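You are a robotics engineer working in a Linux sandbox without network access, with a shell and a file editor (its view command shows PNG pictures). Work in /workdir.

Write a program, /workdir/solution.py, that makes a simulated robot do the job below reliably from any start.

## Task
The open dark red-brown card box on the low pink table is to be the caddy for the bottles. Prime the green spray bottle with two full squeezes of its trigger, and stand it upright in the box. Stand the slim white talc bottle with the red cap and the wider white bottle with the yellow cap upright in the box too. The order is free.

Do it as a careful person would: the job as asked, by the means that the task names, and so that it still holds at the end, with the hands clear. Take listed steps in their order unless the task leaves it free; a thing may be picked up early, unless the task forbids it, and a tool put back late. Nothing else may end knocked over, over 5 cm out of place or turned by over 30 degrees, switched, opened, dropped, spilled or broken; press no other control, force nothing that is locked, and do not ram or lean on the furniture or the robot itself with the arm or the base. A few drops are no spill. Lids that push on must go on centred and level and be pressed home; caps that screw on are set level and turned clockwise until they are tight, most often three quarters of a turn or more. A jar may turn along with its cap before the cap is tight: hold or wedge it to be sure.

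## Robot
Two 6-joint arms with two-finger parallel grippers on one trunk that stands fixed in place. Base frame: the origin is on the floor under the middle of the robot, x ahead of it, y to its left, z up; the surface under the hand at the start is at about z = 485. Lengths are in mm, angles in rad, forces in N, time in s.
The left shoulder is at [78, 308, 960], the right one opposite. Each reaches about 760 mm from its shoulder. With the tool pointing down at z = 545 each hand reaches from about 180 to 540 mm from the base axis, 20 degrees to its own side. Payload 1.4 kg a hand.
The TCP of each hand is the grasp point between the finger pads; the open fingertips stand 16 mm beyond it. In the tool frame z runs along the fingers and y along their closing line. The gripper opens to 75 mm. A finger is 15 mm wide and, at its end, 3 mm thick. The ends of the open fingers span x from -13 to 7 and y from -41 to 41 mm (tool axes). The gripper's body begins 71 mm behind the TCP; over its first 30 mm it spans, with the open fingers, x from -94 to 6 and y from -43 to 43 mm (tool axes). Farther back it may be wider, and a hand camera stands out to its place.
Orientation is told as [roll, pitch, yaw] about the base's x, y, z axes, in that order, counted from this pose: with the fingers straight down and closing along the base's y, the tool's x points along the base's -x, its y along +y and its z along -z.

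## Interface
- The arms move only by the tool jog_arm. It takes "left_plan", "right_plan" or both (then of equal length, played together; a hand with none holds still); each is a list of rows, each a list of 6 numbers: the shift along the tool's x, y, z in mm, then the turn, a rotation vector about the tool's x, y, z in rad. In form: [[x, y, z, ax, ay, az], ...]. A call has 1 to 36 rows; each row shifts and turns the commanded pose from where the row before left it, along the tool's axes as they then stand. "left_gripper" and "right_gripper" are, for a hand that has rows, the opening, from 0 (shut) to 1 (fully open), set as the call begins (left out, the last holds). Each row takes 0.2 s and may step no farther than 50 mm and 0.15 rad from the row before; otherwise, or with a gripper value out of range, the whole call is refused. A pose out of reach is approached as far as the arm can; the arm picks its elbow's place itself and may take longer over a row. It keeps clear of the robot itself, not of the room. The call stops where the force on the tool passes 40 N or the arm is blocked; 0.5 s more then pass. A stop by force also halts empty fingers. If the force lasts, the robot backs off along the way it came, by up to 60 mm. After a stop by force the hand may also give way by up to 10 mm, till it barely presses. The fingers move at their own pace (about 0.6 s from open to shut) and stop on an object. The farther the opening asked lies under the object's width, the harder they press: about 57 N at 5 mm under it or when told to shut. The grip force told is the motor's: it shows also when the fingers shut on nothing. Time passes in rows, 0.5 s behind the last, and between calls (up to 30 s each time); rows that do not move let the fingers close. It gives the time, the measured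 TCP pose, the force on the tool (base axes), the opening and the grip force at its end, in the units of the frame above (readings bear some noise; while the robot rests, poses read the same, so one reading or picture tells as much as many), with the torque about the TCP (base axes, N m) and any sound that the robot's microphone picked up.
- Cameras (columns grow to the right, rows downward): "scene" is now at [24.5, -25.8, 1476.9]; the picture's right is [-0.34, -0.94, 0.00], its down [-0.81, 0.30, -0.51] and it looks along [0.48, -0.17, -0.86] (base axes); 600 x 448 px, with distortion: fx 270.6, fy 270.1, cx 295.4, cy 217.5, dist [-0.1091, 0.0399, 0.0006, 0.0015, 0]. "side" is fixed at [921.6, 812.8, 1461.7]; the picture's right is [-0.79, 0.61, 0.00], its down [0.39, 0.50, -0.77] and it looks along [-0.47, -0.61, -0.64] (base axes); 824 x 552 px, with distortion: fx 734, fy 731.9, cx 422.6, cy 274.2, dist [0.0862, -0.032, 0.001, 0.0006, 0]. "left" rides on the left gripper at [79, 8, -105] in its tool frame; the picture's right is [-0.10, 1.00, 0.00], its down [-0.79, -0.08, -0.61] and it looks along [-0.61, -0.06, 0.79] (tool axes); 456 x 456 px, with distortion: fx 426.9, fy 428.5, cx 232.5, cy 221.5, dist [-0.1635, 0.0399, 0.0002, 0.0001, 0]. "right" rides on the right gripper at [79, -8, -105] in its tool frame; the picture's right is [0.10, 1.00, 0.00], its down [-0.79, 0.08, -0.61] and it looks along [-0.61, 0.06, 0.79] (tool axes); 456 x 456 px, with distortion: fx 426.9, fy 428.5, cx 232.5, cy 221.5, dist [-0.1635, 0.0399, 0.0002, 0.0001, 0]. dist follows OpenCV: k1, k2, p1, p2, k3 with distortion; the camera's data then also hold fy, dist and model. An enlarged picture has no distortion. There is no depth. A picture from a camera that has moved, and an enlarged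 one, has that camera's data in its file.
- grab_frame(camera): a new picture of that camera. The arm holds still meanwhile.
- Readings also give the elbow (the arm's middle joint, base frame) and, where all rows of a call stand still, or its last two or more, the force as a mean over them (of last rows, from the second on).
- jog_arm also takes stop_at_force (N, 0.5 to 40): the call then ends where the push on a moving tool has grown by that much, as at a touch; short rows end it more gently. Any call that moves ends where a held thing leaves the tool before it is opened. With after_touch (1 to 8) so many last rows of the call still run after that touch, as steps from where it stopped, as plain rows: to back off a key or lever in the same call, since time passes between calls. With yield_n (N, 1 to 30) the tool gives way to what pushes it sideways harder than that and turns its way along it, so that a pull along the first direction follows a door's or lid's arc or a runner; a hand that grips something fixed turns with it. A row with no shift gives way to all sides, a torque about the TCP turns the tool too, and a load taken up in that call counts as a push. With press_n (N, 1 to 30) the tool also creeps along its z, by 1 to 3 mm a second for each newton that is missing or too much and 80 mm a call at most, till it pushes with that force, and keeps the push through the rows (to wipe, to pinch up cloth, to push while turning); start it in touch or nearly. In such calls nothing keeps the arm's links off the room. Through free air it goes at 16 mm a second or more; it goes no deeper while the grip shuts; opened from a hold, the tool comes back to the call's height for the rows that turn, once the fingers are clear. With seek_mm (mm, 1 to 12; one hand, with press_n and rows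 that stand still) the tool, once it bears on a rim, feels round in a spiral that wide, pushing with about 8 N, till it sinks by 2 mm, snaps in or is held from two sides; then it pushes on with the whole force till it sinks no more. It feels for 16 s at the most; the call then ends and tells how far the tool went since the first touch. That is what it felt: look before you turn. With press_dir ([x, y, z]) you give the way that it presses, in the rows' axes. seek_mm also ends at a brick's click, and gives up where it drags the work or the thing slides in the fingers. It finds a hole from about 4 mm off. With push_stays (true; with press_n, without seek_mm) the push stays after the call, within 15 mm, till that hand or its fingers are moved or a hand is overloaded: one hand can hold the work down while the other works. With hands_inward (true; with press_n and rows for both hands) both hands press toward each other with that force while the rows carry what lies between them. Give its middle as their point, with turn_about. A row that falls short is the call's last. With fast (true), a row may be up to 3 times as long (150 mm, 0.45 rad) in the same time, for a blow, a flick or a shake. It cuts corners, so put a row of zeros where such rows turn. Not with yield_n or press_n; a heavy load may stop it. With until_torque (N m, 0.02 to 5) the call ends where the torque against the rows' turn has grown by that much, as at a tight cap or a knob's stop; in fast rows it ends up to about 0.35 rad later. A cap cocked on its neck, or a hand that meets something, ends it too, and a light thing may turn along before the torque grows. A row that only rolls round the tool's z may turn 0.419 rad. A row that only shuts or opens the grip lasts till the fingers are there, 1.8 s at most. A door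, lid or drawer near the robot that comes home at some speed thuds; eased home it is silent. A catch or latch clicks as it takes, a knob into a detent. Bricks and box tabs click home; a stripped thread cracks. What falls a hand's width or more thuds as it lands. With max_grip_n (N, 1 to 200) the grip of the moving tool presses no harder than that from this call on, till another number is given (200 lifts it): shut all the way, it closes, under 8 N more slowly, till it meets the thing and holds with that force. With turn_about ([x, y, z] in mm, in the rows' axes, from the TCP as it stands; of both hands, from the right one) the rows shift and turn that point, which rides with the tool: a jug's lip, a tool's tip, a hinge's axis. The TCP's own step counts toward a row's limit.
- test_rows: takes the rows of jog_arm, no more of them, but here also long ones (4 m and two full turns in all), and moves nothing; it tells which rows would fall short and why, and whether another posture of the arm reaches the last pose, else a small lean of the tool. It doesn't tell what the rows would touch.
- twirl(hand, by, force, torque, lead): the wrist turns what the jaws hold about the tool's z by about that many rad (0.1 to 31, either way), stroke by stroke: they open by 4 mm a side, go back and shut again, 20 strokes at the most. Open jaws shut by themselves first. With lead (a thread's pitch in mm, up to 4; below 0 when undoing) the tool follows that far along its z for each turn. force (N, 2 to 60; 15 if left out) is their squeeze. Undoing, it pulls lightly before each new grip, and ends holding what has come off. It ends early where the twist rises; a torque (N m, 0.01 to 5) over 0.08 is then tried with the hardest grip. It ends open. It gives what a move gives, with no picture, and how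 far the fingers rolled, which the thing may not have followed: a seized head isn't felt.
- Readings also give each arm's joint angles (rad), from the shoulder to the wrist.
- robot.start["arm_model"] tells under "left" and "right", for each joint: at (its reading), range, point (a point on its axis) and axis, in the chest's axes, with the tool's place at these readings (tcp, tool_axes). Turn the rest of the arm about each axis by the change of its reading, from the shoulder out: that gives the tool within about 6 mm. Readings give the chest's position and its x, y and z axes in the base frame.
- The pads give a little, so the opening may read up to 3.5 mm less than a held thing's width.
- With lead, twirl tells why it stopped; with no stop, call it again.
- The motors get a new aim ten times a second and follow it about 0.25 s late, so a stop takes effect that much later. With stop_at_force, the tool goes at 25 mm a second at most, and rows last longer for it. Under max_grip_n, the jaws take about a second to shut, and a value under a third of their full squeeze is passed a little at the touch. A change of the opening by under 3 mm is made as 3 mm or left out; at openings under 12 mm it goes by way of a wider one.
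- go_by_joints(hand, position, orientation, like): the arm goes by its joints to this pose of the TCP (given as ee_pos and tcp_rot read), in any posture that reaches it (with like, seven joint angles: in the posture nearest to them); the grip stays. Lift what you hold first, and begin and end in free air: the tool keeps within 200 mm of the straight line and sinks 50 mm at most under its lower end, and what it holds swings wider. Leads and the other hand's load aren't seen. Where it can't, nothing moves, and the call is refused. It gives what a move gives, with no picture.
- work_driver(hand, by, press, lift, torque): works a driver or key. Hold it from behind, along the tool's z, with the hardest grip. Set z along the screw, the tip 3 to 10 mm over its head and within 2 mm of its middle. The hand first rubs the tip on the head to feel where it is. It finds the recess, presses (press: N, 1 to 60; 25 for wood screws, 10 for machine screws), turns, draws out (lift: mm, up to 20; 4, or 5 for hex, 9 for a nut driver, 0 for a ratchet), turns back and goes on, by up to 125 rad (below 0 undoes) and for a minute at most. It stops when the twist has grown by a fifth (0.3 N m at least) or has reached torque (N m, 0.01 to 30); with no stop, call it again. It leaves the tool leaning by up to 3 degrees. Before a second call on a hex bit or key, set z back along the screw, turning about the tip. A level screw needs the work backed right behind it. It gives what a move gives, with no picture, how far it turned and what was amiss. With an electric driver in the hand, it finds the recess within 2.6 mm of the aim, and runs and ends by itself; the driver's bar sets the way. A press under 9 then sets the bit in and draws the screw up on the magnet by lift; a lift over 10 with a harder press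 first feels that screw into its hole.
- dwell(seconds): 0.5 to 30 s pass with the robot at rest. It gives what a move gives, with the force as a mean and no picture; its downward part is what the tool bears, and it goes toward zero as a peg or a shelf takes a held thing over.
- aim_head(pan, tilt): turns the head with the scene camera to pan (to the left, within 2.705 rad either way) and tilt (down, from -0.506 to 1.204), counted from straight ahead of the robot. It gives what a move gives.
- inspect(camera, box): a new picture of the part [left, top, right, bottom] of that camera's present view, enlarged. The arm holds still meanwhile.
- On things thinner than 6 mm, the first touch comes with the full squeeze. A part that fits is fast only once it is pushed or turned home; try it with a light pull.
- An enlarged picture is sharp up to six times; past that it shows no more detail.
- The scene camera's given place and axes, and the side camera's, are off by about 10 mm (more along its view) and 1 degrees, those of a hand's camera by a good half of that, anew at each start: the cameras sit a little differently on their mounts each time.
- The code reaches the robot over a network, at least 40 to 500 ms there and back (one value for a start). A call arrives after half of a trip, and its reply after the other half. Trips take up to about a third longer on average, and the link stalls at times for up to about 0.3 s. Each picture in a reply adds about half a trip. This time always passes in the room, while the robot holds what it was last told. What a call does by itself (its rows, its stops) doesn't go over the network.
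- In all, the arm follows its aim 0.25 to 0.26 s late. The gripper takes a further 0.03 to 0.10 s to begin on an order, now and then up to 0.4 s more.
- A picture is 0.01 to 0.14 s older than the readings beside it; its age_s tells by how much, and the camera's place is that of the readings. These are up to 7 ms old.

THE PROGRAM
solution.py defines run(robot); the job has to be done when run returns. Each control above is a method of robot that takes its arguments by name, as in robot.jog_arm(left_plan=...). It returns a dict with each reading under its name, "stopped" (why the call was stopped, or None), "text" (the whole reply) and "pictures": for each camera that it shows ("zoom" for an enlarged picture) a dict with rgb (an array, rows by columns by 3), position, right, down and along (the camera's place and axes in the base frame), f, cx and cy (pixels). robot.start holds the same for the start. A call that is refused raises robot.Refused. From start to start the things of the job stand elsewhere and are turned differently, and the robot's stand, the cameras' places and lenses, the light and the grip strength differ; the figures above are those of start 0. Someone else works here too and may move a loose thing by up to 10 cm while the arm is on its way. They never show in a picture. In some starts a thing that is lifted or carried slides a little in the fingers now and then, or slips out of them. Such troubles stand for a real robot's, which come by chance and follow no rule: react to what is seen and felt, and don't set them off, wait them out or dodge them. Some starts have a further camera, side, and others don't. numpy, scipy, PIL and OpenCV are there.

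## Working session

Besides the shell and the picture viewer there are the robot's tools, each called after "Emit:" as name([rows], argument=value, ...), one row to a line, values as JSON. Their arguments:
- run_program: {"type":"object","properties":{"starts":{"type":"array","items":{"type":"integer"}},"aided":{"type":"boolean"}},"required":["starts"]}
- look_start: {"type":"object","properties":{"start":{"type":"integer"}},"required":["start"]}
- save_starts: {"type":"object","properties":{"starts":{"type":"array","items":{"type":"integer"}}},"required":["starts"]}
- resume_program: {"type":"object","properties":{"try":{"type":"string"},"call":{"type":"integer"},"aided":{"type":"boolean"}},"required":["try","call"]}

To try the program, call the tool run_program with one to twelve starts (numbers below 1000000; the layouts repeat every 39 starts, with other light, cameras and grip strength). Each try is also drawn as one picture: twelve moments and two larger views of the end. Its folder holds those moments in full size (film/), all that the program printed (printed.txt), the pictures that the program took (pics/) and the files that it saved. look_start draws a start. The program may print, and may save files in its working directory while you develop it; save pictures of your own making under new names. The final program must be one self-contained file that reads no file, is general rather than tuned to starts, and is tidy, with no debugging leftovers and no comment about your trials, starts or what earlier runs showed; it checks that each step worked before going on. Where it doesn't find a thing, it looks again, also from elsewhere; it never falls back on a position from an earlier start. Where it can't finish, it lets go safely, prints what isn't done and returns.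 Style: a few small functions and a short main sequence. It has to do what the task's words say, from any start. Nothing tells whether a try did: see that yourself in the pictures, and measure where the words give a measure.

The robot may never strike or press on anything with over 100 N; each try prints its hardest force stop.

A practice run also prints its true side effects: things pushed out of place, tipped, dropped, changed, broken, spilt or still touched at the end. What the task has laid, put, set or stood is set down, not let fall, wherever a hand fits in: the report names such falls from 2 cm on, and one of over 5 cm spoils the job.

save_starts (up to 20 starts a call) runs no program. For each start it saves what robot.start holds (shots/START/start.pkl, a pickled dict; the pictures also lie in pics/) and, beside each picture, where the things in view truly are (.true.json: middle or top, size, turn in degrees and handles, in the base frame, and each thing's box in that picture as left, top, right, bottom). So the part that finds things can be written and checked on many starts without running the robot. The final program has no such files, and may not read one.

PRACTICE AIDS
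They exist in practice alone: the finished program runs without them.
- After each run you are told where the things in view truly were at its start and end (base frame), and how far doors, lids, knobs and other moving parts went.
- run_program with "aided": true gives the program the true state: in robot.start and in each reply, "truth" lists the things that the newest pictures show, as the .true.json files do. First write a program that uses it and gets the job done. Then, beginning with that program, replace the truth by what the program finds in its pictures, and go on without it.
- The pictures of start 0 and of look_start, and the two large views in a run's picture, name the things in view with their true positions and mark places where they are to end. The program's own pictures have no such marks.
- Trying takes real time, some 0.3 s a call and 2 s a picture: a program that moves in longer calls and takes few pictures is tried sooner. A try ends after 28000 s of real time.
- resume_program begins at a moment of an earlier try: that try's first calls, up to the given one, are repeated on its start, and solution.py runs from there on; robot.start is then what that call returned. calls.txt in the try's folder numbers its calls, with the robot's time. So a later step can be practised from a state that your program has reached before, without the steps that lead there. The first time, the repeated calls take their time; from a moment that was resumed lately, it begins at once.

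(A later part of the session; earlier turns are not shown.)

```bash
cd /workdir; cat > solution.py <<'E'
def run(robot):
    print(robot.start.get("t"), robot.start.get("right_ee_pos"), robot.start.get("right_tcp_rot"), robot.start.get("right_finger_gap"))
    robot.grab_frame(camera="right")
E
cat src/plan.py
```

```text
# ---------------------------------------------------------------- choosing grasps, places and paths

# Upright prisms with rounded corners: middle x and z, half sizes, corner radius.
BULK = {
    "talc": [(0, 55, 0, 0, 55, 15)],
    "wide": [(0, 52, 0, 0, 52, 24), (0, 120, 0, 0, 16, 14)],
    "spray": [(0, 60, 14.5, 0, 60, 26), (-8, 170, 36, 0, 55, 14)],
    "box": [(0, 25, 73.5, 81, 25, 1.5)],
    "flask": [(0, 117, 0, 0, 117, 36)],
    "posy": [(0, 162, 0, 0, 46, 92), (0, 113, 0, 0, 113, 64)],
    "trunk": [(0, 860, 140, 410, 53, 30), (0, 420, 110, 380, 420, 10)],
    "shoulder": [(0, 130, 0, 0, 200, 75)],
    "other arm": [(-100, 200, 120, 0, 220, 110)],
}
# Balls (x, y, z, radius) that cover a shut finger, the rest of the hand, and each bottle below the fingers.
FINGER_BALLS = np.array([(0, 1.5, 10, 6), (-4, 1.5, -4, 8), (-2, 4, -24, 8), (-26, 3, -22, 8), (-4, 11, -48, 11),
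                         (-30, 10, -46, 12), (-58, 5, -48, 11), (-45, 8, -72, 16), (-10, 8, -72, 15)])
BODY_BALLS = np.array([(x, y, -86, 17) for x in (-79, -9) for y in (-28, 0, 28)] + [
    (-44, 0, -112, 40), (-44, 0, -166, 44), (15, 0, -128, 22), (52, 0, -125, 22), (88, 0, -116, 28)], float)
BALLS = {"talc": np.array([(0, 0, z, 15) for z in (12, 40, 66, 96)], float),
         "wide": np.array([(0, 0, z, 24) for z in (20, 50, 80)], float),
         "spray": np.array([(x, 0, z, 26) for z in (22, 66) for x in (-15, 15)]
                           + [(0, 0, 125, 22), (-40, 0, 185, 20)], float)}
BOX_INSIDE, BOX_FLOOR, WALL_GAP = np.array([72.0, 79.5]), 4.0, 14.0
AMPLE, WRIST_JOINTS = np.array([0.1, 0.1, 0.3, 0.08, 0.1, 0.1]), np.array([0, 0, 0, 1, 1, 1])
CAMERA = np.array([79.0, 0.0, -105.0])
STAND_OFF, HOVER = 100, pose(75 * UP)
RELAY, TOO_DEAR = 10, 60

Grasp = namedtuple("Grasp", "pose away width opening cost overhang")
Step = namedtuple("Step", "action name hand grasp spin place")


def distance_to(name, T, points):
    x, y, z = np.tensordot(T[:3, :3].T, points - T[:3, 3], (1, -1))
    distances = []
    for mid_x, mid_z, half_x, half_y, half_z, radius in BULK[name]:
        ahead, aside = abs(x - mid_x) - half_x, abs(y) - half_y
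        across = np.hypot(ahead.clip(0), aside.clip(0)) + np.maximum(ahead, aside).clip(None, 0)
        distances.append(np.maximum((abs(across) if name == "box" else across) - radius, abs(z - mid_z) - half_z))
    return np.min(distances, 0)


def penalty(margin, ample):
    """1 for an ample margin, growing steeply as it shrinks."""
    return (ample / np.maximum(margin, ample / 100)) ** 2


def grasps(height, width, opening, tilts, headings=(0,), x=0, short=0, slant=0, cost=0, overhang=0):
    """Ways to put the pads on a point of a thing, with the tool's pose told in the thing's frame."""
    return [Grasp(pose([x, 0, height], tool_axes(*np.radians([heading, tilt]))) @ pose([5, 0, -short]),
                  np.array([slant, 0, -1]), width, opening, cost + (abs(tilt - 18) / 60) ** 2, overhang)
            for heading in headings for tilt in tilts]


TILTS, LOW_TILTS = (-60, -45, -30, -15, 0, 15, 30, 40, 50, 60, 70), (30, 40, 50, 60, 70, 80)
GRASPS = {
    "talc": grasps(86, 30, 58, TILTS) + grasps(99, 30, 58, LOW_TILTS, short=3, cost=2)
    + grasps(80, 30, 50, (-65, 55, 65, 75), short=7, cost=2),
    "wide": grasps(79, 45, 75, TILTS) + grasps(126, 28, 58, LOW_TILTS, short=3, cost=2),
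    "spray": grasps(206, 22, 75, TILTS, (0, 180), slant=0.6, overhang=40)
    + grasps(148, 28, 48, (-85, -72, -55), (-90, -60, -30, 0, 30, 60, 90), short=3, cost=22, overhang=400)
    + grasps(150, 28, 48, (67, 78, 90), (90, 108, 180, 252, 270), short=3, cost=22, overhang=400),
}
PINCHES = [grasp for height, tilt, cost in ((159, -85, 0), (159, -75, 0), (155, -63, 8), (155, 78, 1), (159, 90, 0))
           for grasp in grasps(height, 62, 75, [tilt], (90, -90), x=-14.5, short=7, cost=cost)]
# Turns about its axis by which a bottle may be put or taken; shutting on the spray's flat head turns it into line.
SPINS = {name: np.radians(np.arange(0, 360, 10 if name in ROUND else 360)) for name in BOTTLES}
TAKING_SPINS = SPINS | {"spray": np.radians([0, -15, 15, -28, 28, -37, 37, -44, 44])}


def askew_cost(grasp, spins):
    """The spray's head leaves the fingers the less room the more askew they come, above all from its nozzle's side."""
    overhang = grasp.overhang * (1 + 0.35 * grasp.pose[0, 2].clip(-0.5, 0.5))
    return penalty(26.5 - overhang * np.abs(np.sin(spins)), 16)


def spun(places, spins):
    return places[..., None, :, :] @ pose(rotation=about("z", spins))


class Layout:
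    """The things on the table. It puts a cost on poses of the hands among them: the less room, the dearer."""

    def __init__(self, hands, things, spots, verge):
        self.hands, self.things, self.spots, self.verge = hands, things, np.array(spots), verge
        self.fence = ConvexHull([(0, 0), (100, 150), (100, -300), *spots]).equations

    def clearance(self, hand, q, opening, ignore=None, carried=()):
        """The least gap between the arm and the things, the robot itself or the unknown room round the table."""
        finger = FINGER_BALLS + [0, opening / 2, 0, 0]
        balls = np.array([*finger, *finger * [1, -1, 1, 1], *BODY_BALLS, *carried])
        elbow, wrist, _ = arm_joints(hand.side, q)
        forearm = wrist[:, None] + np.array([[0], [0.25], [0.5]]) * (elbow - wrist)[:, None]
        points, as_read = (np.concatenate([apply(T, balls[:, :3]), forearm], 1)
                           for T in (hand.tool(q), forward(hand.side, q)))
        other = next(other for other in self.hands if other is not hand)
        body = {"trunk": np.eye(4), "shoulder": pose(BASE[hand.side]), "other arm": pose(other.rest[:3, 3])}
        inside = self.verge - (points[..., :2] @ self.fence[:, :2].T + self.fence[:, 2]).max(-1)
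        gaps = [points[..., 2] - TABLE, np.maximum(inside, points[..., 2] - TABLE - 320)]
        gaps += [distance_to(name, T, points) for name, T in self.things.items() if name != ignore]
        gaps += [distance_to(name, T, as_read) for name, T in body.items()]
        return (np.min(gaps, 0) - np.r_[balls[:, 3], 42, 38, 38]).min(-1)

    def cost(self, hand, stages, ignore=None, carried=(), ample=18):
        """The cost of the worst of some stages: poses, the fingers' opening and how far the wrist may fall short."""
        joints = [hand.joints(poses) for poses, _, _ in stages]
        strain = np.max([penalty(hand.margins(q) + slack * WRIST_JOINTS, AMPLE).max(-1)
                         for q, (_, _, slack) in zip(joints, stages)], 0)
        crowding = np.zeros_like(strain)
        for q, (_, opening, _) in zip(joints, stages):
            able = strain + crowding < 2 * TOO_DEAR
            room = self.clearance(hand, q[able], opening, ignore, carried)
            crowding[able] = np.maximum(crowding[able], penalty(room, ample))
        return strain + crowding + 0.15 * (joints[0][..., 4:] ** 2).sum(-1)

    def grasp_cost(self, hand, name, grasp, poses):
        """The cost of coming to these poses along the fingers, and of rising from them with the bottle."""
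        stages = [(poses @ pose(grasp.away * STAND_OFF * share), grasp.opening, 0.1 * share) for share in (0, 0.5, 1)]
        cost = self.cost(hand, stages + [(poses, grasp.width, 0), (HOVER @ poses, grasp.width, 0.03)], name)
        if name == "spray" and grasp.width < 40 and (able := cost < 2 * TOO_DEAR).any():
            cost[able] += (hand.levers(hand.joints(poses[able])) ** 2 @ GIVE_UNDER_SPRAY / 58) ** 8
        return cost + 6 * sum(norm((poses - T) * [100, 100, 100, 1], axis=(-2, -1)) < 70 for T in hand.mishaps) ** 2

    def grasp_costs(self, name, places, choice, spins):
        """By place, hand, grasp and spin."""
        places = spun(places, spins)
        return np.array([[self.grasp_cost(hand, name, grasp, places @ grasp.pose) + grasp.cost + askew_cost(grasp, spins)
                          for grasp in choice] for hand in self.hands]).transpose(2, 0, 1, 3)

    def viewpoint(self, hand, point, lowest, nearest):
        """A pose from which the hand's camera sees the point well, past the fingers and what they hold."""
        heading, tilt, distance, aside = grid(np.radians(np.arange(0, 360, 15)), np.radians(np.arange(-30, 61, 10)),
                                              np.arange(nearest, 600, 50), (-0.27, 0.27) if hand.load else (0,))
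        axes = tool_axes(heading, tilt)
        seen = CAMERA + distance[:, None] * (np.array([-0.42, 0, 0.9]) + np.outer(aside, [0, 1, 0]))
        poses = pose(point - (axes @ seen[..., None])[..., 0], axes)
        cost = self.cost(hand, [(poses, 75, 0)], None, hand.carried(), 50)
        cost += (distance / 250) ** 2 + ((tilt + 0.15) / 0.6) ** 2
        sight_line = point + np.linspace(0.25, 1, 12)[:, None, None] * (apply(poses, CAMERA[None])[:, 0] - point)
        for name, T in {**self.things, "trunk": np.eye(4)}.items():
            cost += 4 * (1 - distance_to(name, T, sight_line).min(0) / 50).clip(0, 2) * (norm(T[:2, 3] - point[:2]) > 20)
        cost += 2 * hand.unease(poses) + np.maximum(lowest - poses[:, 2, 3], 0)
        require(cost.min() < 2 * TOO_DEAR, f"the {hand.side} hand has no viewpoint on {point[:2].round()}")
        return poses[np.argmin(cost)]

    def way(self, hand, goal):
        """Paths of joint angles to the goal, each with its least room: up and out as far as need be, across and down.

        A bottle is rather carried round things than high above them. A straight elbow is avoided, as it makes the
        joints' friction read as a large force.
        """
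        start, ways = hand.pose, []
        levels = np.arange(min(start[2, 3], goal[2, 3]), 1000, 30)
        detours = rings((0, 90), (0, 160))[::2] if hand.load else []
        for level, (least_x, detour) in product(levels, [(0, 0), (330, 0), (420, 0), *product([0], detours)]):
            least = [least_x, -np.inf, level]
            above_start, above_goal = (pose(np.maximum(T[:3, 3], least), T[:3, :3]) for T in (start, goal))
            above_goal[:3, 3] += detour
            rise, sink = hand.line(start, above_start), hand.line(above_goal, goal)
            for across in hand.sweeps(rise[-1], sink[0]):
                q = np.vstack([rise, across, sink])
                steps = norm(np.diff(q, axis=0) * [400, 400, 300, 200, 200, 60], axis=1)
                room = self.clearance(hand, q, hand.gap, None, hand.carried())
                unease = 1 + 60 * np.exp(-room / 14) + 300 * np.exp(-room.clip(0) / 4) + hand.unease(hand.tool(q))
                unease += penalty(q[:, 2] - LOW[2] + 0.1, 0.25)
                ways.append(((steps + (steps / 20) ** 2) @ unease[1:], room, (rise, across, sink)))
        _, room, paths = min(ways, key=lambda way: way[0])
        require(room.min() > min(room[0], room[-1], 5) - 10, f"the {hand.side} hand has no free way")
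        return zip(paths, map(np.min, np.split(room, [len(paths[0]), -len(paths[2])])))

    def gaps(self, name, places, ignore):
        """The least gap between a bottle at each of the places and the other things."""
        points = apply(places, BALLS[name][:, :3])
        gaps = [distance_to(other, T, points) - BALLS[name][:, 3] for other, T in self.things.items() if other not in ignore]
        return np.min(gaps, (0, 2), initial=500) if gaps else np.full(len(places), 500)

    def slots(self, name, last):
        """Places in the box and their costs; all but the last bottle keep near the walls."""
        radius = BALLS[name][0, 3]
        x, y, yaw = grid(*np.outer(BOX_INSIDE - radius - WALL_GAP, np.linspace(-1, 1, 9 if name == "spray" else 5)),
                         np.radians(np.arange(0, 360, 22.5 if name == "spray" else 360)))
        places = pose(np.c_[x, y, BOX_FLOOR + 0 * x], about("z", yaw))
        walls = (BOX_INSIDE - np.abs(apply(places, BALLS[name][:2, :3])[..., :2])).min(1) - radius
        places = self.things["box"] @ places
        cost = penalty(walls.min(1), 22) + penalty(self.gaps(name, places, [name, "box"]), 22)
        cost += 0 if last else (walls.sum(1) - 2 * WALL_GAP) / 3
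        best = np.argsort(cost)[:min(400, (cost < 40).sum())]
        return places[best], cost[best]

    def stations(self, name):
        """Free places on the table, between where things stood, at which a bottle can be taken anew."""
        fence = ConvexHull(self.spots, qhull_options="QJ").equations
        x, y, yaw = grid(*(np.arange(low, high, 45) for low, high in zip(self.spots.min(0), self.spots.max(0))),
                         np.radians(np.arange(0, 360, 30 if name == "spray" else 360)))
        places = pose(np.c_[x, y, TABLE + 0 * x], about("z", yaw))
        places = places[((np.c_[x, y] @ fence[:, :2].T + fence[:, 2]).max(1) < -5) & (x > 290)]
        if "box" in self.things:
            places = places[(np.abs((inv(self.things["box"]) @ places)[:, :2, 3]) > BOX_INSIDE).any(1)]
        cost = penalty(self.gaps(name, places, [name]), 35)
        return places[cost < 4], cost[cost < 4]

    def step(self, action, name, costs, place=None):
        hand, grasp, spin = np.unravel_index(np.argmin(costs), costs.shape)
        choice = PINCHES if action == "prime" else GRASPS[name]
        return Step(action, name, self.hands[hand], choice[grasp], TAKING_SPINS[name][spin], place)

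    def routes(self, name, take, put, to_prime, stations, fees):
        """By slot, the costs of going on from where the bottle is and by way of each station; also those of the grips."""
        places = np.vstack([self.things[name][None], stations])
        grip = np.vstack([take.min(-1)[None], self.grasp_costs(name, stations, GRASPS[name], SPINS[name]).min(-1)])
        onward, pinch = (grip + put[:, None]).min((2, 3)), None
        if to_prime:
            pinch = self.grasp_costs(name, places, PINCHES, SPINS[name]) + 2 * TOO_DEAR * (places[:, 2:3, 2:3, None] < PLUMB)
            relayed = (grip[1:] + (fees + onward[:, 1:])[..., None, None]).min(1, initial=np.inf)
            onward = pinch.min((1, 2, 3)) + (grip + np.minimum(put, relayed)[:, None]).min((2, 3))
        return onward + np.r_[0, fees + (grip[0] + grip[1:]).min((1, 2))], grip, pinch

    def ways_in(self, name, last, to_prime):
        """The cheapest ways to get a bottle to some different slots: cost, slot and first step."""
        (slots, slot_cost), (stations, fees) = self.slots(name, last), self.stations(name)
        take = self.grasp_costs(name, self.things[name][None], GRASPS[name], TAKING_SPINS[name])[0]
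        put = self.grasp_costs(name, slots, GRASPS[name], SPINS[name]).min(-1) + slot_cost[:, None, None]
        costs, grip, pinch = self.routes(name, take, put, to_prime, stations[:0], fees[:0])
        if costs.min(initial=np.inf) > (24 if last else 14):
            costs, grip, pinch = self.routes(name, take, put, to_prime, stations, fees + RELAY)
        ways = []
        for slot in np.argsort(costs.min(1)):
            via = np.argmin(costs[slot])
            if costs[slot, via] < 1.5 * TOO_DEAR and all(norm(slots[slot, :2, 3] - way[1][:2, 3]) > 45 for way in ways):
                if via:
                    step = self.step("shift", name, take + grip[via, ..., None], stations[via - 1])
                elif to_prime:
                    step = self.step("prime", name, pinch[0])
                else:
                    step = self.step("stow", name, take + put[slot, ..., None], inv(self.things["box"]) @ slots[slot])
                ways.append((costs[slot, via], slots[slot], step))
        return ways[:1 if last else 4]

    def plan(self, names, to_prime, bound=np.inf):
        """The cost of a good order and arrangement for the bottles that are left, and its first step."""
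        best = (min(bound, 2 * TOO_DEAR * len(names)), None)
        for name in names:
            others = [other for other in names if other != name]
            for cost, slot, step in self.ways_in(name, not others, to_prime and name == "spray"):
                if cost + 3 * len(others) < best[0]:
                    after = Layout(self.hands, {**self.things, name: slot}, self.spots, self.verge)
                    cost += after.plan(others, to_prime, best[0] - cost)[0]
                    best = (cost, step) if cost < best[0] - 1e-6 else best
                if best[1] and best[0] < 14 * len(names):
                    return best
        return best
```

Emit:
resume_program(try="036_start448", call=78, aided=true)

```text
start 448: the program ran to its end; ended at 204 s after 1 calls; force stops 0; side effects: talc bottle/cap is still touched; picture: runs/039_start448/film.png
truly, at the start (base frame, mm): water spray bottle trigger middle [477.0, -9.0, 665.0], turned to -0.0 degrees (shut 0.0, open 20.0); water spray bottle middle [466.0, 20.0, 597.0], turned 110.0 degrees; gift case top [658.0, -149.0, 489.0], turned 123.0 degrees; talc bottle middle [402.0, -188.0, 538.0], turned 122.0 degrees; micellar water bottle middle [453.0, -102.0, 551.0], turned 40.0 degrees; flask cap middle [263.0, -263.0, 703.0], turned 45.0 degrees; white silk posy middle [451.0, -310.0, 597.0], turned 45.0 degrees; vacuum flask middle [263.0, -263.0, 596.0], turned 45.0 degrees; talc bottle cap middle [402.0, -188.0, 585.0], turned 122.0 degrees; lid middle [453.0, -102.0, 612.0], turned 40.0 degrees; small vase middle [455.0, -314.0, 533.0], turned 45.0 degrees; bubble tissue box middle [297.0, -484.0, 533.0], turned 42.0 degrees; keepsake box middle [658.0, -149.0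, 510.0], turned 123.0 degrees
truly, at the end (base frame, mm): water spray bottle trigger middle [477.0, -9.0, 665.0], turned to -0.0 degrees (shut 0.0, open 20.0); water spray bottle middle [466.0, 20.0, 597.0], turned 110.0 degrees; gift case top [658.0, -149.0, 489.0], turned 123.0 degrees; talc bottle middle [400.0, -188.0, 582.0], turned 131.0 degrees; micellar water bottle middle [644.0, -196.0, 555.0], turned 31.0 degrees; talc bottle cap middle [399.0, -189.0, 629.0], turned 131.0 degrees; white silk posy middle [451.0, -310.0, 597.0], turned 45.0 degrees; vacuum flask middle [263.0, -263.0, 596.0], turned 45.0 degrees; flask cap middle [263.0, -263.0, 703.0], turned 45.0 degrees; small vase middle [455.0, -314.0, 533.0], turned 45.0 degrees; lid middle [644.0, -196.0, 616.0], turned 31.0 degrees; keepsake box middle [658.0, -149.0, 510.0], turned 123.0 degrees; bubble tissue box middle [297.0, -484.0, 533.0], turned 42.0 degrees
truly, parts that move: water spray bottle trigger turns from 0 (shut) to 20 (open) degrees: -0 at the start, -0 to -0 on the way, -0 at the end
203.1 [398.2, -179.1, 644.3] [0.146, -0.857, -1.033] 28.8
```

Emit:
resume_program(try="036_start448", call=76, aided=true)

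```text
start 448: the program ran to its end; ended at 200 s after 1 calls; force stops 0; side effects: talc bottle is still touched; talc bottle/cap is still touched; picture: runs/040_start448/film.png
truly, at the start (base frame, mm): water spray bottle trigger middle [477.0, -9.0, 665.0], turned to -0.0 degrees (shut 0.0, open 20.0); water spray bottle middle [466.0, 20.0, 597.0], turned 110.0 degrees; gift case top [658.0, -149.0, 489.0], turned 123.0 degrees; talc bottle middle [402.0, -188.0, 538.0], turned 122.0 degrees; micellar water bottle middle [453.0, -102.0, 551.0], turned 40.0 degrees; flask cap middle [263.0, -263.0, 703.0], turned 45.0 degrees; white silk posy middle [451.0, -310.0, 597.0], turned 45.0 degrees; vacuum flask middle [263.0, -263.0, 596.0], turned 45.0 degrees; talc bottle cap middle [402.0, -188.0, 585.0], turned 122.0 degrees; lid middle [453.0, -102.0, 612.0], turned 40.0 degrees; small vase middle [455.0, -314.0, 533.0], turned 45.0 degrees; bubble tissue box middle [297.0, -484.0, 533.0], turned 42.0 degrees; keepsake box middle [658.0, -149.0, 510.0], turned 123.0 degrees
truly, at the end (base frame, mm): water spray bottle trigger middle [477.0, -9.0, 665.0], turned to -0.0 degrees (shut 0.0, open 20.0); water spray bottle middle [466.0, 20.0, 597.0], turned 110.0 degrees; gift case top [658.0, -149.0, 489.0], turned 123.0 degrees; talc bottle middle [401.0, -189.0, 538.0], turned 122.0 degrees; micellar water bottle middle [644.0, -196.0, 555.0], turned 31.0 degrees; talc bottle cap middle [400.0, -189.0, 585.0], turned 122.0 degrees; small vase middle [455.0, -314.0, 533.0], turned 45.0 degrees; vacuum flask middle [263.0, -263.0, 596.0], turned 45.0 degrees; white silk posy middle [451.0, -310.0, 597.0], turned 45.0 degrees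; flask cap middle [263.0, -263.0, 703.0], turned 45.0 degrees; lid middle [644.0, -196.0, 616.0], turned 31.0 degrees; keepsake box middle [658.0, -149.0, 510.0], turned 123.0 degrees; bubble tissue box middle [297.0, -484.0, 533.0], turned 42.0 degrees
truly, parts that move: water spray bottle trigger turns from 0 (shut) to 20 (open) degrees: -0 at the start, -0 to -0 on the way, -0 at the end
199.0 [398.2, -178.6, 572.1] [0.166, -0.864, -1.049] 29.0
```

```bash
cd /workdir; cp old/solution_036_final.py solution.py; for r in 031 034 035 037; do for d in runs/${r}_start*; do grep -H ' hold ' $d/log.txt; done; done | python -c "
import sys,re,numpy as np
n=0
for l in sys.stdin:
    m=re.search(r'hold (\d+) (\w+) q ([\d.]+) m ([\d.]+) \[([^\]]*)\] \[([^\]]*)\]',l)
    d=np.array(m[5].split(),float);a=np.array(m[6].split(),float);n+=1
    if np.linalg.norm(d)>7 or float(m[3])<0.4: print(l.strip()[5:170])
print(n)
"; grep -n "CLEAR_MATCH\|LEAST_MATCH" src/*.py | head
```

```text
031_start108/log.txt:  50   104  hold 11 wide q 0.39 m 4.2 [ 2.5 -0.1 -1.9] [ 0.  -0.1 -0.1] gap 44.1
031_start111/log.txt: 211   374  hold 53 spray q 0.48 m 16.9 [ 8.4 -1.4 -6.3] [-0.6 -1.4 -0.7] gap 23.8
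031_start115/log.txt: 282   454  hold 66 spray q 0.69 m 1.0 [-10.1   0.4  -4.2] [ 0.1 -0.8 -0.2] gap 23.8
031_start120/log.txt:  86   151  hold 19 talc q 0.37 m 0.8 [ 0.5  0.1 -1.1] [-0.1  0.3  0.2] gap 29.2
031_start121/log.txt: 185   316  hold 44 spray q 0.35 m 13.0 [ 6.2 -0.8  1.5] [ 0.1 -4.4 -0. ] gap 24.0
034_start318/log.txt:  51   127  hold 10 wide q 0.39 m 1.3 [ 1.4 -0.3 -0.9] [ 0.  -2.7  0. ] gap 44.5
034_start318/log.txt: 212   394  hold 53 spray q 0.64 m 2.4 [-5.7  0.4 -6.9] [ 0.1 -4.3 -0.1] gap 23.8
034_start340/log.txt: 175   398  hold 43 spray q 0.54 m 10.2 [-3.9 -0.7  5.8] [-0.3 -3.  -0.2] gap 23.8
034_start346/log.txt:  50   103  hold 12 wide q 0.36 m 0.7 [ 1.4 -0.6  0.4] [-0.1  6.5  0. ] gap 44.4
035_start392/log.txt:  45   104  hold 10 wide q 0.37 m 0.5 [1.9 0.1 1.1] [0. 4. 0.] gap 44.1
035_start392/log.txt:  84   183  hold 20 spray q 0.53 m 6.2 [  3.7  -0.8 -11.6] [-0.5 -1.4 -0.3] gap 23.8
035_start393/log.txt:  86   162  hold 21 talc q 0.35 m 0.9 [ 0.7 -0.3 -1.1] [-0.1 -1.7  0.1] gap 29.0
035_start394/log.txt:  52    95  hold 12 wide q 0.78 m 1.3 [-1.4  0.5 -6.9] [-0.1  0.8  0. ] gap 44.4
035_start395/log.txt:  47    91  hold 12 wide q 0.39 m 0.7 [1.6 0.  0.5] [ 0.1 -0.9 -0.1] gap 43.9
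035_start395/log.txt: 298   477  hold 71 spray q 0.35 m 1.9 [ 0.4 -0.5  3. ] [-0.3 -1.4  0.1] gap 23.9
035_start398/log.txt: 261   514  hold 65 spray q 0.62 m 31.6 [-8.9 -0.3  2.1] [-0.9 -2.2 -0.4] gap 23.8
035_start401/log.txt:  43   121  hold 10 wide q 0.39 m 0.4 [ 1.  -0.4  0.5] [ 0.1 -5.6 -0.1] gap 26.5
035_start404/log.txt:  46   111  hold 10 wide q 0.39 m 1.6 [ 2.4 -0.3  0. ] [ 0.2  3.4 -0.1] gap 44.0
035_start406/log.txt:  48   135  hold 10 wide q 0.41 m 4.9 [-1.1 -0.5 -7.9] [0.1 1.3 0. ] gap 43.5
035_start406/log.txt: 221   466  hold 53 spray q 0.49 m 1.3 [-0.6  0.4  7.9] [ 0.1 -0.6 -0.1] gap 23.8
037_start448/log.txt:  84   206  hold 21 talc q 0.60 m 6.2 [-20.8  -0.2 -18.4] [-0.2 -3.9  0.2] gap 28.7
037_start448/log.txt: 267   566  hold 71 spray q 0.62 m 1.8 [-8.1 -0.  -9.8] [-0.3 -3.   0.2] gap 23.8
037_start460/log.txt: 223   413  hold 53 spray q 0.54 m 1.6 [-10.    0.2  -7.3] [-0.3  1.4  0. ] gap 23.8
177
src/hand.py:203:        if found.match > CLEAR_MATCH:
src/hand.py:218:        if found.match < LEAST_MATCH or found.move @ inv(spread) @ found.move > 30:
src/vis.py:33:LEAST_MATCH, CLEAR_MATCH, PLUMB = 0.3, 0.44, 0.98
src/vis.py:217:    return max((found for found in fits if found.match > CLEAR_MATCH and stands_out(view, name, found.pose)),
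```

```bash
cd /workdir; cat src/vis.py
```

```text
def rings(*levels):
    """Corner points of a round convex part, from (height, radius) or (height, half length, half width)."""
    a = np.linspace(0, 2 * np.pi, 24, endpoint=False)
    return np.vstack([np.c_[r[0] * np.cos(a), r[-1] * np.sin(a), z + 0 * a] for z, *r in levels])


def slab(half_width, *outline):
    return np.array([[x, y, z] for x, z in outline for y in (-half_width, half_width)], float)


# Each thing as convex parts with their colours; the first part is the one by which it is spotted.
SHAPES = {
    "talc": [("red", rings((90, 15), (108.5, 15), (110, 13.5))), ("white", rings((0, 14), (2, 15), (90, 15)))],
    "wide": [("yellow", rings((118, 14), (134, 14), (136, 12))), ("white", rings((110, 11), (118, 11))),
             ("white", rings((0, 22), (3, 24), (84, 24), (94, 21), (110, 11)))],
    "box": [("maroon", slab(82.5, (-75, 0), (75, 0), (75, 50), (-75, 50)))],
    "flask": [("salmon", rings((0, 31), (185, 32))), ("white", rings((185, 32), (202, 30), (230, 30), (234, 27)))],
    "spray": [("green", rings((0, 37, 23), (4, 40.5, 26), (78, 40.5, 26), (95, 36, 24), (138, 13.3, 13.3))),
              ("green", rings((138, 13.3), (161, 13.3))),
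              ("orange", rings((161, 16.3), (180, 16.3))), ("orange", rings((180, 10.5), (192, 10.5))),
              ("orange", slab(6, (-41, 201), (-32, 199), (-38.5, 175), (-46, 176))),
              ("orange", slab(6, (-46, 176), (-38.5, 175), (-38, 155), (-43.5, 155))),
              ("orange", slab(7, (-57.5, 206), (-43.5, 206), (-43.5, 220), (-57.5, 220))),
              ("white", slab(11, (-43.5, 202), (-17, 197), (-17, 225), (-43.5, 225))),
              ("white", slab(11, (-17, 197), (15, 189), (15, 225), (-17, 225))),
              ("white", slab(11, (15, 189), (35, 181), (40.5, 186), (36, 212), (22, 225), (15, 225)))],
}
TITLES = {"talc": "talc bottle", "wide": "wide bottle", "spray": "spray bottle", "box": "box"}
LYING_HEIGHT = {"talc": 15, "wide": 24, "spray": 26}
BOTTLES, ROUND = ("wide", "talc", "spray"), ("talc", "wide", "flask")
LEAST_MATCH, CLEAR_MATCH, PLUMB = 0.3, 0.44, 0.98
FINGER = np.array([[-26, 37.5, -10], [-15.5, 37.5, 3], [-4.3, 37.5, 14], [5.5, 37.5, 14.5], [5.5, 39, 15],
                   [5.5, 40.4, 15], [5.5, 42.8, 1], [5.5, 45.2, -11], [5.5, 49, -20]])
JAW = np.vstack([FINGER, [[-80, 37.5, -71], [5.5, 37.5, -71], [5.5, 62, -71]]])
PALM, PLATE = slab(60, (-94, -71), (6, -71), (-94, -90), (6, -90)), slab(410, (-100, 893), (150, 893))

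Fit = namedtuple("Fit", "pose move spread match")


def centre_of(T, name):
    return apply(T, np.vstack([part for _, part in SHAPES[name]])).mean(0)


def upright(T):
    return T[2, 2] > PLUMB


def outline(view, corners):
    """Those corners of a convex part that lie on its outline, in their order."""
    return corners[cv2.convexHull(view.project(corners).astype(np.float32), returnPoints=False)[:, 0]]


def fill(image, view, corners, value=1):
    return cv2.fillConvexPoly(image, view.project(outline(view, corners)).round().astype(np.int32), int(value))


def paint(view, name, T):
    """For each pixel, the number of the thing's colour that should show there."""
    labels = np.zeros_like(view.hidden)
    for colour, part in sorted(SHAPES[name], key=lambda entry: -norm(apply(T, entry[1]).mean(0) - view.pose[:3, 3])):
        fill(labels, view, apply(T, part), 1 + list(view.masks).index(colour))
    return labels


def sample(image, pixels):
    pixels = pixels.astype(np.float32)
    return cv2.remap(image, pixels[..., 0], pixels[..., 1], cv2.INTER_LINEAR, borderMode=cv2.BORDER_REPLICATE)


def rim(view, name, T):
    """Points on the visible outlines of the thing's colours, with their normals in the picture and their colours."""
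    points, normals, colours = [], [], []
    for colour, part in SHAPES[name]:
        corners = outline(view, apply(T, part))
        sides = np.roll(view.project(corners), -1, 0) - view.project(corners)
        ends = np.r_[0, norm(sides, axis=1).cumsum()]
        side, share = np.divmod(np.interp(np.arange(0, ends[-1], 3), ends, np.arange(len(ends))), 1)
        side = side.astype(int) % len(sides)
        points.append(corners[side] + share[:, None] * (np.roll(corners, -1, 0) - corners)[side])
        normals.append(sides[side, ::-1] * [1, -1] / (norm(sides[side], axis=1, keepdims=True) + 1e-9))
        colours += [list(view.masks).index(colour)] * len(side)
    points, normals, colours = np.vstack(points), np.vstack(normals), np.array(colours)
    pixels, labels = view.project(points), paint(view, name, T)
    last = np.array(labels.shape[::-1]) - 1
    inner, outer = (tuple((pixels + way * normals).round().astype(int).clip(0, last).T[::-1]) for way in (-2, 2))
    shown = (labels[inner] == colours + 1) & (labels[outer] != colours + 1) & (view.hidden[outer] == 0)
    return points[shown], normals[shown], colours[shown]


def edges(view, pixels, normals, colours, steps):
    """For each rim point and each step along its normal, how much it looks like the edge of that colour."""
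    def across(image, way, aside=0):
        beside = pixels + aside * normals[:, ::-1] * [1, -1]
        return sample(image, beside[:, None] + (steps + way)[:, None] * normals[:, None])

    change = norm(sum(across(view.tones, 1.2, aside) - across(view.tones, -1.2, aside) for aside in (-2, 0, 2)), axis=2) / 3
    peak = change >= np.maximum(np.roll(change, 1, 1), np.roll(change, -1, 1))
    inside, outside = np.zeros((2,) + change.shape)
    for index, (colour, mask) in enumerate(view.masks.items()):
        if (own := colours == index).any():
            inside[own] = np.maximum(across(mask, -2), across(mask, -3.5))[own]
            outside[own] = across(mask, 3)[own] * (colour != "white")
    return peak * change ** 2 / (change ** 2 + 0.06 ** 2) * (0.15 + 0.85 * inside) * (1 - 0.6 * outside)


def align(view, name, T, reach):
    """The shift across the view, by reach at most, at which the thing's colours match best."""
    depth = max(view.depth(centre_of(T, name)), 50)
    pad = int(np.clip(reach * view.K[0, 0] / depth / 2, 1, 110))
    score, labels = np.zeros((2 * pad + 1,) * 2, np.float32), paint(view, name, T)[::2, ::2]
    for index, (colour, mask) in enumerate(view.masks.items()):
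        inside = (labels == index + 1).astype(np.uint8)
        if colour != "white" and inside.any():
            x, y, width, height = cv2.boundingRect(grow(inside, 3))
            template = (2.0 * inside - grow(inside, 3))[y:y + height, x:x + width] / np.sqrt(inside.sum() + 10)
            window = np.pad(mask[::2, ::2], pad)[y:y + height + 2 * pad, x:x + width + 2 * pad]
            score += cv2.matchTemplate(window.astype(np.float32), template.astype(np.float32), cv2.TM_CCORR)
    away = np.linspace(-1, 1, 2 * pad + 1) ** 2
    where = cv2.minMaxLoc((score + 0.01) * (1 - 0.15 * (away + away[:, None])))[3]
    return view.pose[:3, :2] @ (2.0 * (np.array(where) - pad)) * depth / view.K[0, 0]


def fit(view, name, T, spread, shift, rounds=((5, 4, 3), (3, 2, 1.5), (1.5, 1.2, 1.2))):
    """Move the thing until its outline lies on edges of the picture; spread is the covariance of that move.

    Gives the pose, the move (shift and turn about the thing's centre), its covariance and how well it all matches.
    """
    centre, move = centre_of(T, name), np.r_[shift, 0, 0, 0]
    grain = max(1, 0.6 * view.K[0, 0] / max(view.depth(centre), 50))

    def moved():
        return pose(centre + move[:3], turn(move[3:])) @ pose(-centre) @ T

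    for tolerances in grain * np.array(rounds):
        points, normals, colours = rim(view, name, moved())
        if len(points) < 12:
            return Fit(T, move, spread, 0.0)
        pixels, steps, first = view.project(points), np.arange(-4, 4, 0.2) * tolerances[0], move
        evidence = edges(view, pixels, normals, colours, steps)
        white = colours == list(view.masks).index("white")
        share = np.where(white, 1 / (white.sum() + 20), 1 / ((~white).sum() + 20))
        share /= share.sum()
        nudges = [axis for axis in np.eye(3)] + [np.cross(axis, points - centre - move[:3]) for axis in np.eye(3)]
        J = np.stack([dot(view.project(points + 1e-3 * nudge) - pixels, normals) / 1e-3 for nudge in nudges], 1)
        for tolerance in np.repeat(tolerances, 2):
            offsets = steps - (J @ (move - first))[:, None]
            votes = evidence * np.exp(-0.5 * (offsets / tolerance) ** 2)
            weights = min(len(points) / 3, 30) * share / (votes.sum(1) + 0.2) / grain ** 2
            information = J.T @ (J * (weights * votes.sum(1))[:, None]) + inv(spread)
            move = move + np.linalg.solve(information, J.T @ (weights * dot(votes, offsets)) - np.linalg.solve(spread, move))
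    return Fit(moved(), move, inv(information), share @ votes.max(1))


def looseness(name, T, astray):
    """The covariance of the pose of a thing that may be this far astray on the table."""
    lean = 0.003 if name == "box" else 0.02 if upright(T) else 0.1
    return np.diag([astray, astray, 1.5 if upright(T) else 4, lean, lean, min(astray / 100, 0.2)]) ** 2


def merit(found, spread):
    return found.match - found.move @ inv(spread) @ found.move / 200


def track(view, name, T, spread):
    """The fit of a thing that is expected at T, begun there and where its colours are, whichever is better."""
    shifts = np.zeros(3), align(view, name, T, 4 * np.sqrt(spread[:3, :3].diagonal().max()))
    return max((fit(view, name, T, spread, shift) for shift in shifts), key=lambda found: merit(found, spread))


def likelihood(views, name, T):
    """How well these views bear a pose out; one in which it is hidden says nothing either way."""
    spread = looseness(name, T, 8)
    fits = [track(view, name, T, spread) for view in views]
    return 0.2 * upright(T) + sum(merit(found, spread) - 0.4 for found in fits if found.match)


def leaning(view, name, T):
    """For a bottle that seems to stand at T, a leaning pose that matches the view clearly better, or None."""
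    top, standing = apply(T, SHAPES[name][0][1]).mean(0), track(view, name, T, looseness(name, T, 10))
    tipped = pose(top, turn(rings((0, 0.3))[::3])) @ pose(-top) @ standing.pose
    fits = [fit(view, name, seed, looseness(name, seed, 5), np.zeros(3)) for seed in tipped]
    best = max(fits, key=lambda found: found.match)
    return best.pose if not upright(best.pose) and best.match > standing.match + 0.12 else None


def in_work_area(point):
    return 40 < point[0] < 800 and abs(point[1]) < 540


def stances(name):
    """The ways in which the thing can stand, then those of lying and of leaning, with its foot over the origin."""
    yaws = np.radians(np.arange(0, 360, 15))
    yield pose(TABLE * UP, about("z", yaws[:1 if name in ROUND else 12 if name == "box" else None]))
    for leans in ([90], [70, 45]) if name in BOTTLES else ():
        yaw, lean = grid(yaws, np.radians(leans if name in ROUND else np.r_[leans, np.negative(leans)]))
        yield pose(np.outer(TABLE + LYING_HEIGHT[name] * abs(np.sin(lean)), UP), about("z", yaw) @ about("x", lean))


def detect(view, name, choice):
    """The best fit of the thing in one of these stances anywhere in the view, as far off as its size says, or None."""
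    colour, part = SHAPES[name][0]
    count, labels = cv2.connectedComponents(grow(view.masks[colour], 3))
    seeds = []
    for pixels in (np.argwhere((labels == label) & (view.masks[colour] > 0))[:, ::-1] for label in range(1, count)):
        for stance in choice if len(pixels) > 20 else ():
            middle = apply(stance, part).mean(0)
            T = pose(view.at_height(pixels.mean(0), middle[2]) - middle) @ stance
            area = cv2.contourArea(view.project(outline(view, apply(T, part))).astype(np.float32))
            if in_work_area(T[:3, 3]) and 0.12 * area < len(pixels) < 2 * area:
                ray, spread = (T[:3, 3] - view.pose[:3, 3]) * 0.02, looseness(name, T, 30)
                spread[:3, :3] += np.outer(ray, ray)
                shift = align(view, name, T, 30)
                seeds.append((fit(view, name, T, spread, shift, [(3,)]).match, T, spread, shift))
    fits = [fit(view, name, *seed[1:]) for seed in sorted(seeds, key=lambda seed: -seed[0])[:6]]
    return max((found for found in fits if found.match > CLEAR_MATCH and stands_out(view, name, found.pose)),
               key=lambda found: found.match, default=None)


def stands_out(view, name, T):
    """Whether enough of the thing is in view, with the table or the box round it rather than more of its colour."""
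    inside = (paint(view, name, T) > 0).astype(np.uint8)
    border = (grow(inside, 10) > grow(inside, 3)) & (view.hidden == 0)
    hull = view.project(outline(view, apply(T, np.vstack([part for _, part in SHAPES[name]]))))
    return ((inside > view.hidden).sum() > 0.4 * cv2.contourArea(hull.astype(np.float32)) and border.any()
            and (view.masks["pale"] | view.masks["maroon"])[border].mean() > 0.3
            and view.masks[SHAPES[name][0][0]][border].mean() < 0.15)


def spot(view, name):
    """Poses on the table that the thing may have by this view: standing, lying and leaning."""
    for choice in stances(name):
        if found := detect(view, name, choice):
            centre = centre_of(found.pose, name)
            level = view.at_height(view.project(centre), centre[2] - lowest(found.pose, name) + TABLE)
            yield resting(pose(level - centre) @ found.pose, name, TABLE)


def lowest(T, name):
    return min(apply(T, part)[:, 2].min() for _, part in SHAPES[name])


def resting(T, name, floor):
    """The pose set on a floor, and plumb if it nearly is, about the thing's middle."""
    centre = centre_of(T, name)
    if upright(T):
        T = pose(centre, turn(np.cross(T[:3, 2], UP))) @ pose(-centre) @ T
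    return pose((floor - lowest(T, name)) * UP) @ T


def detect_posy(view):
    """The pose of the densest patch of grey-green petals on the table, or None."""
    light = np.log(view.grey)
    busy = np.abs(light - cv2.GaussianBlur(light, (0, 0), 3)).clip(0, 0.25) * view.masks["leaf"]
    scale = view.K[0, 0] / (view.pose[2, 3] - TABLE - 165)
    density = cv2.GaussianBlur(busy, (0, 0), 35 * scale)
    for index in np.argsort(-density[::2, ::2], axis=None)[:3000]:
        row, column = 2 * np.array(np.unravel_index(index, density[::2, ::2].shape))
        if density[row, column] > 0.03 and in_work_area(view.at_height((column, row), TABLE + 165)):
            patch = np.argwhere(cv2.GaussianBlur(busy, (0, 0), 7 * scale) > 0.45 * density[row, column])
            row, column = patch[norm(patch - [row, column], axis=1) < 105 * scale].mean(0)
            return pose(view.at_height((column, row), TABLE + 165) - 165 * UP)
    return None


def edge_directions(image):
    """For each pixel, twice the angle of the edge there as a vector, which is no longer than 1 for a clear edge."""
    across, down = (np.atleast_3d(cv2.Sobel(image, -1, *order)) for order in ((1, 0), (0, 1)))
    doubled = np.dstack([(across ** 2 - down ** 2).sum(2), (2 * across * down).sum(2)])
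    return doubled / (norm(doubled, axis=2, keepdims=True) + 0.25 ** 2)


def finger_edges(view):
    """For each open finger, how well its outline shows at each shift from where the view expects it."""
    maps, seen = [], edge_directions(view.tones)
    for mirror in ([1, -1, 1], [1, 1, 1]):
        drawn = np.zeros(np.array(view.grey.shape) * 4, np.uint8)
        cv2.fillPoly(drawn, [(view.project(FINGER * mirror) * 4 + 1.5).round().astype(np.int32)], 255)
        drawn = cv2.resize(drawn, None, fx=0.25, fy=0.25, interpolation=cv2.INTER_AREA).astype(np.float32) / 1000
        u, v = view.project(FINGER[4] * mirror).round().astype(int)
        template = edge_directions(cv2.GaussianBlur(drawn, (0, 0), 1))[v - 8:v + 55, u - 45:u + 45]
        maps.append(cv2.matchTemplate(seen[v - 58:v + 105, u - 95:u + 95], template, cv2.TM_CCORR))
    return np.array(maps)


def finger_shifts(maps):
    """The two fingers' shifts, which differ little, that the maps bear out best."""
    maps, best = maps / np.abs(maps).max(), []
    for wider, askew in zip(*grid(np.arange(-32, 33, 2), np.arange(-14, 15, 2))):
        _, score, _, (u, v) = cv2.minMaxLoc(maps[0] + np.roll(maps[1], (-askew, -wider), (0, 1)))
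        best.append((score - 0.03 * ((wider / 12) ** 2 + (askew / 5) ** 2), [(u, v), (u + wider, v + askew)]))
    places = np.indices(maps.shape[1:])[::-1]
    near = np.abs(places - np.reshape(max(best)[1], (2, 2, 1, 1))).max(1) <= 4
    weights = near * np.exp(25 * maps.astype(float)) + 1e-12
    return np.einsum("fvu,avu->fa", weights, places) / weights.sum((1, 2))[:, None] - 50


def mount_correction(view, maps):
    """The move of the hand camera, in the tool's frame, that puts both fingertips where the maps show them."""
    tips = FINGER[4] * np.array([[1, -1, 1], [1, 1, 1]])
    seen, origin = view.project(tips) + finger_shifts(maps), view.pose[:3, 3]

    def moved(x):
        return pose(origin + x[:3], turn(x[3:])) @ pose(-origin)

    def errors(x):
        return np.r_[(view.project(apply(inv(moved(x)), tips)) - seen).ravel(), x[:3] / 5, x[3:] / 0.008]

    return moved(least_squares(errors, np.zeros(6)).x)
```

```bash
cd /workdir; sed -n '/STEP.*stow talc/,/lower/p' runs/037_start448/log.txt | cut -c1-190; echo; grep -h 'way .* \(talc\|wide\|spray\) .*foot' runs/03[1457]_start*/log.txt | python -c "
import sys,re,numpy as np,collections
c=collections.defaultdict(list)
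for l in sys.stdin:
    m=re.search(r'way \w (\w+) .*room \[(.*?)\].*foot (\d+)',l)
    c[m[1]].append((int(m[3]),int(m[2].split(',')[1])))
for k,v in c.items():
    v=np.array(v);print(k,len(v),'foot',np.percentile(v[:,0],[0,10,25,50,75,90,100]),'room',np.percentile(v[:,1],[0,10,25,50,75,90,100]))
"; grep -h -B4 'held thing' runs/03[1-7]_start*/log.txt | cut -c1-150 | grep -v sight
```

```text
  60   140 STEP 3s stow talc r t50 h-70 z82
  60   140   way r None r t10 h-38 z261 [ 523. -106.] room [99, 64, 65]  0.1s
  63   150  sight 15 r box  q 0.64 m 6.6 s 0.6 [  8.7  -4.  -14. ] [ 0.2 -0.3 -0.7] E [ 0.4 -0.6 -1.3  4.4  0.7 -3.9] [-10.7   2.7  -2.9] err [-7.3  7.7] yaw -0
  63   150   way r None r t-30 h95 z213 [ 373. -151.] room [63, 74, 61]  0.2s
  67   162  sight 16 r talc  q 0.96 m 3.5 s 1.2 [-11.6  10.3   1.3] [-0.   0.1 -0.2] E [ 0.6 -0.7 -1.3  4.4  0.4 -3.9] [-1.5 -7.2 -5.2] err [-10.3   3.5]
  67   162   way r None r t50 h-83 z146 [ 341. -123.] room [64, 21, 50]  0.1s
  71   181  sight 17 r talc  q 0.62 m 0.7 s 2.0 [ 1.6 -1.7  4.5] [ 0.1 -0.2 -0. ] E [ 0.7 -0.6 -1.4  4.5  0.6 -3.9] [-2.1 -6.3 -8.1] err [-10.2   3.3]
  74   186  sight 18 r talc  q 0.54 m 0.8 s 1.6 [ 0.1  1.2 -0.8] [ 1.3  0.5 -0.2] E [ 0.7 -0.6 -1.4  4.5  0.  -4.1] [-3.1 -5.5 -8.8] err [-10.2   3.4]
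  75   189  at [-0.1  1.7  0.6] ease 0
  78   192  grip 29.0 58.2 trig -0.0
  80   197   way r talc r t50 h-15 z161 [ 582. -133.] room [32, 31, 26] lean 10 foot 102 1.8s
  84   206  hold 21 talc q 0.60 m 6.2 [-20.8  -0.2 -18.4] [-0.2 -3.9  0.2] gap 28.7
  84   206  sight 22 r box  q 0.55 m 0.3 s 2.5 [ 2.3 -5.1  2.1] [-0.3 -0.3 -0.6] E [ 1.  -0.5 -1.3  4.7  0.3 -3.8] [-2.1 -4.9 -8.9] err [-7.2  7.4] yaw -1
  97   224  lower r t50 h-15 z113 67/2 56/4 44/3 35/6 25/2 15/0 10/1 7/5 4/2 1/4 1/4 0/2 -> 0 xy [4.3 0.2] gap 28.7

wide 38 foot [101.   103.   104.   116.5  136.75 165.   284.  ] room [23.  32.4 37.  42.5 48.  57.  72. ]
talc 34 foot [ 75.    84.7  100.25 110.   153.75 186.2  286.  ] room [ 9.  20.3 34.  43.  48.5 55.7 70. ]
spray 51 foot [ 75.   75.   75.5  98.  179.  193.  199. ] room [19. 26. 38. 45. 53. 59. 67.]
 119   197  at [-0.6 -0.7 -0.6]
 122   200  grip 23.8 57.2 trig None
 124   203 STOPPED stopped in row 6 (left hand): the held thing left the tool; the commanded pose is now the  [('left', [430.2, 174.3, 750.0], 0.0), (
 125   205 TROUBLE the left arm was stopped: stopped in row 6 (left hand): the held thing left the tool; the commanded pose is now the measured one
--
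 157   265  at [ 3.3 -1.   0.9]
 160   268  grip 23.8 57.5 trig None
 162   272 STOPPED stopped in row 7 (right hand): the held thing left the tool; the commanded pose is now the [('left', [331.2, 415.2, 928.9], 74.9), 
 163   274 TROUBLE the right arm was stopped: stopped in row 7 (right hand): the held thing left the tool; the commanded pose is now the measured one
--
 233   377  at [-1.6  0.4 -0.8]
 236   379  grip 23.8 57.1 trig -0.0
 239   384   way r spray r t15 h26 z289 [ 570. -306.] room [72, 56, 18] lean 2 0.1s
 241   388 STOPPED stopped in row 6 (right hand): the held thing left the tool; the commanded pose is now the [('left', [312.7, 434.9, 922.5], 74.8), 
 242   390 TEXT ['heard: thud, thud']
 242   390 TROUBLE the right arm was stopped: stopped in row 6 (right hand): the held thing left the tool; the commanded pose is now the measured one
--
 123   256  at [-1.1 -0.2 -0.3]
 126   259  grip 23.8 56.9 trig -0.0
 128   263 STOPPED stopped in row 7 (right hand): the held thing left the tool; the commanded pose is now the [('left', [340.5, 428.5, 925.2], 74.9), 
 129   265 TROUBLE the right arm was stopped: stopped in row 7 (right hand): the held thing left the tool; the commanded pose is now the measured one
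--
 124   256  at [ 0.2 -0.5 -1. ] ease 0
 127   259  grip 23.8 56.5 trig None
 129   263 STOPPED stopped in row 8 (left hand): the held thing left the tool; the commanded pose is now the  [('left', [569.8, 56.9, 776.6], 0.0), ('
 130   266 TROUBLE the left arm was stopped: stopped in row 8 (left hand): the held thing left the tool; the commanded pose is now the measured one
--
 173   328  at [-0.6  0.4 -0.2] ease 0
 176   330  grip 23.9 51.5 trig None
 178   334 STOPPED stopped in row 9 (right hand): the held thing left the tool; the commanded pose is now the [('left', [339.7, 436.9, 921.7], 75.0), 
 179   336 TROUBLE the right arm was stopped: stopped in row 9 (right hand): the held thing left the tool; the commanded pose is now the measured one
--
 135   272  at [-0.9  1.4  1.2] ease 0
 138   276  grip 23.8 58.5 trig None
 140   280 STOPPED stopped in row 7 (left hand): the held thing left the tool; the commanded pose is now the  [('left', [543.6, 257.6, 756.0], 0.0), (
 141   282 TROUBLE the left arm was stopped: stopped in row 7 (left hand): the held thing left the tool; the commanded pose is now the measured one
--
 201   415  at [ 0.7  0.6 -1. ] ease 0
 204   418  grip 23.9 54.8 trig None
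 206   423 STOPPED stopped in row 8 (right hand): the held thing left the tool; the commanded pose is now the [('left', [309.4, 404.0, 924.3], 75.0), 
 207   426 TROUBLE the right arm was stopped: stopped in row 8 (right hand): the held thing left the tool; the commanded pose is now the measured one
--
  39   100  at [ 0.3  0.1 -0.3] ease 0
  42   103  grip 26.6 56.3 trig None
  44   107 STOPPED stopped in row 8 (right hand): the held thing left the tool; the commanded pose is now the [('left', [318.8, 407.1, 913.7], 75.0), 
  45   109 TROUBLE the right arm was stopped: stopped in row 8 (right hand): the held thing left the tool; the commanded pose is now the measured one
--
 214   468  at [-0.9 -1.2  1.4] ease 0
 217   471  grip 23.9 58.2 trig -0.0
 219   477 STOPPED stopped in row 9 (right hand): the held thing left the tool; the commanded pose is now the [('left', [357.6, 429.0, 911.7], 75.0), 
 220   479 TROUBLE the right arm was stopped: stopped in row 9 (right hand): the held thing left the tool; the commanded pose is now the measured one
```

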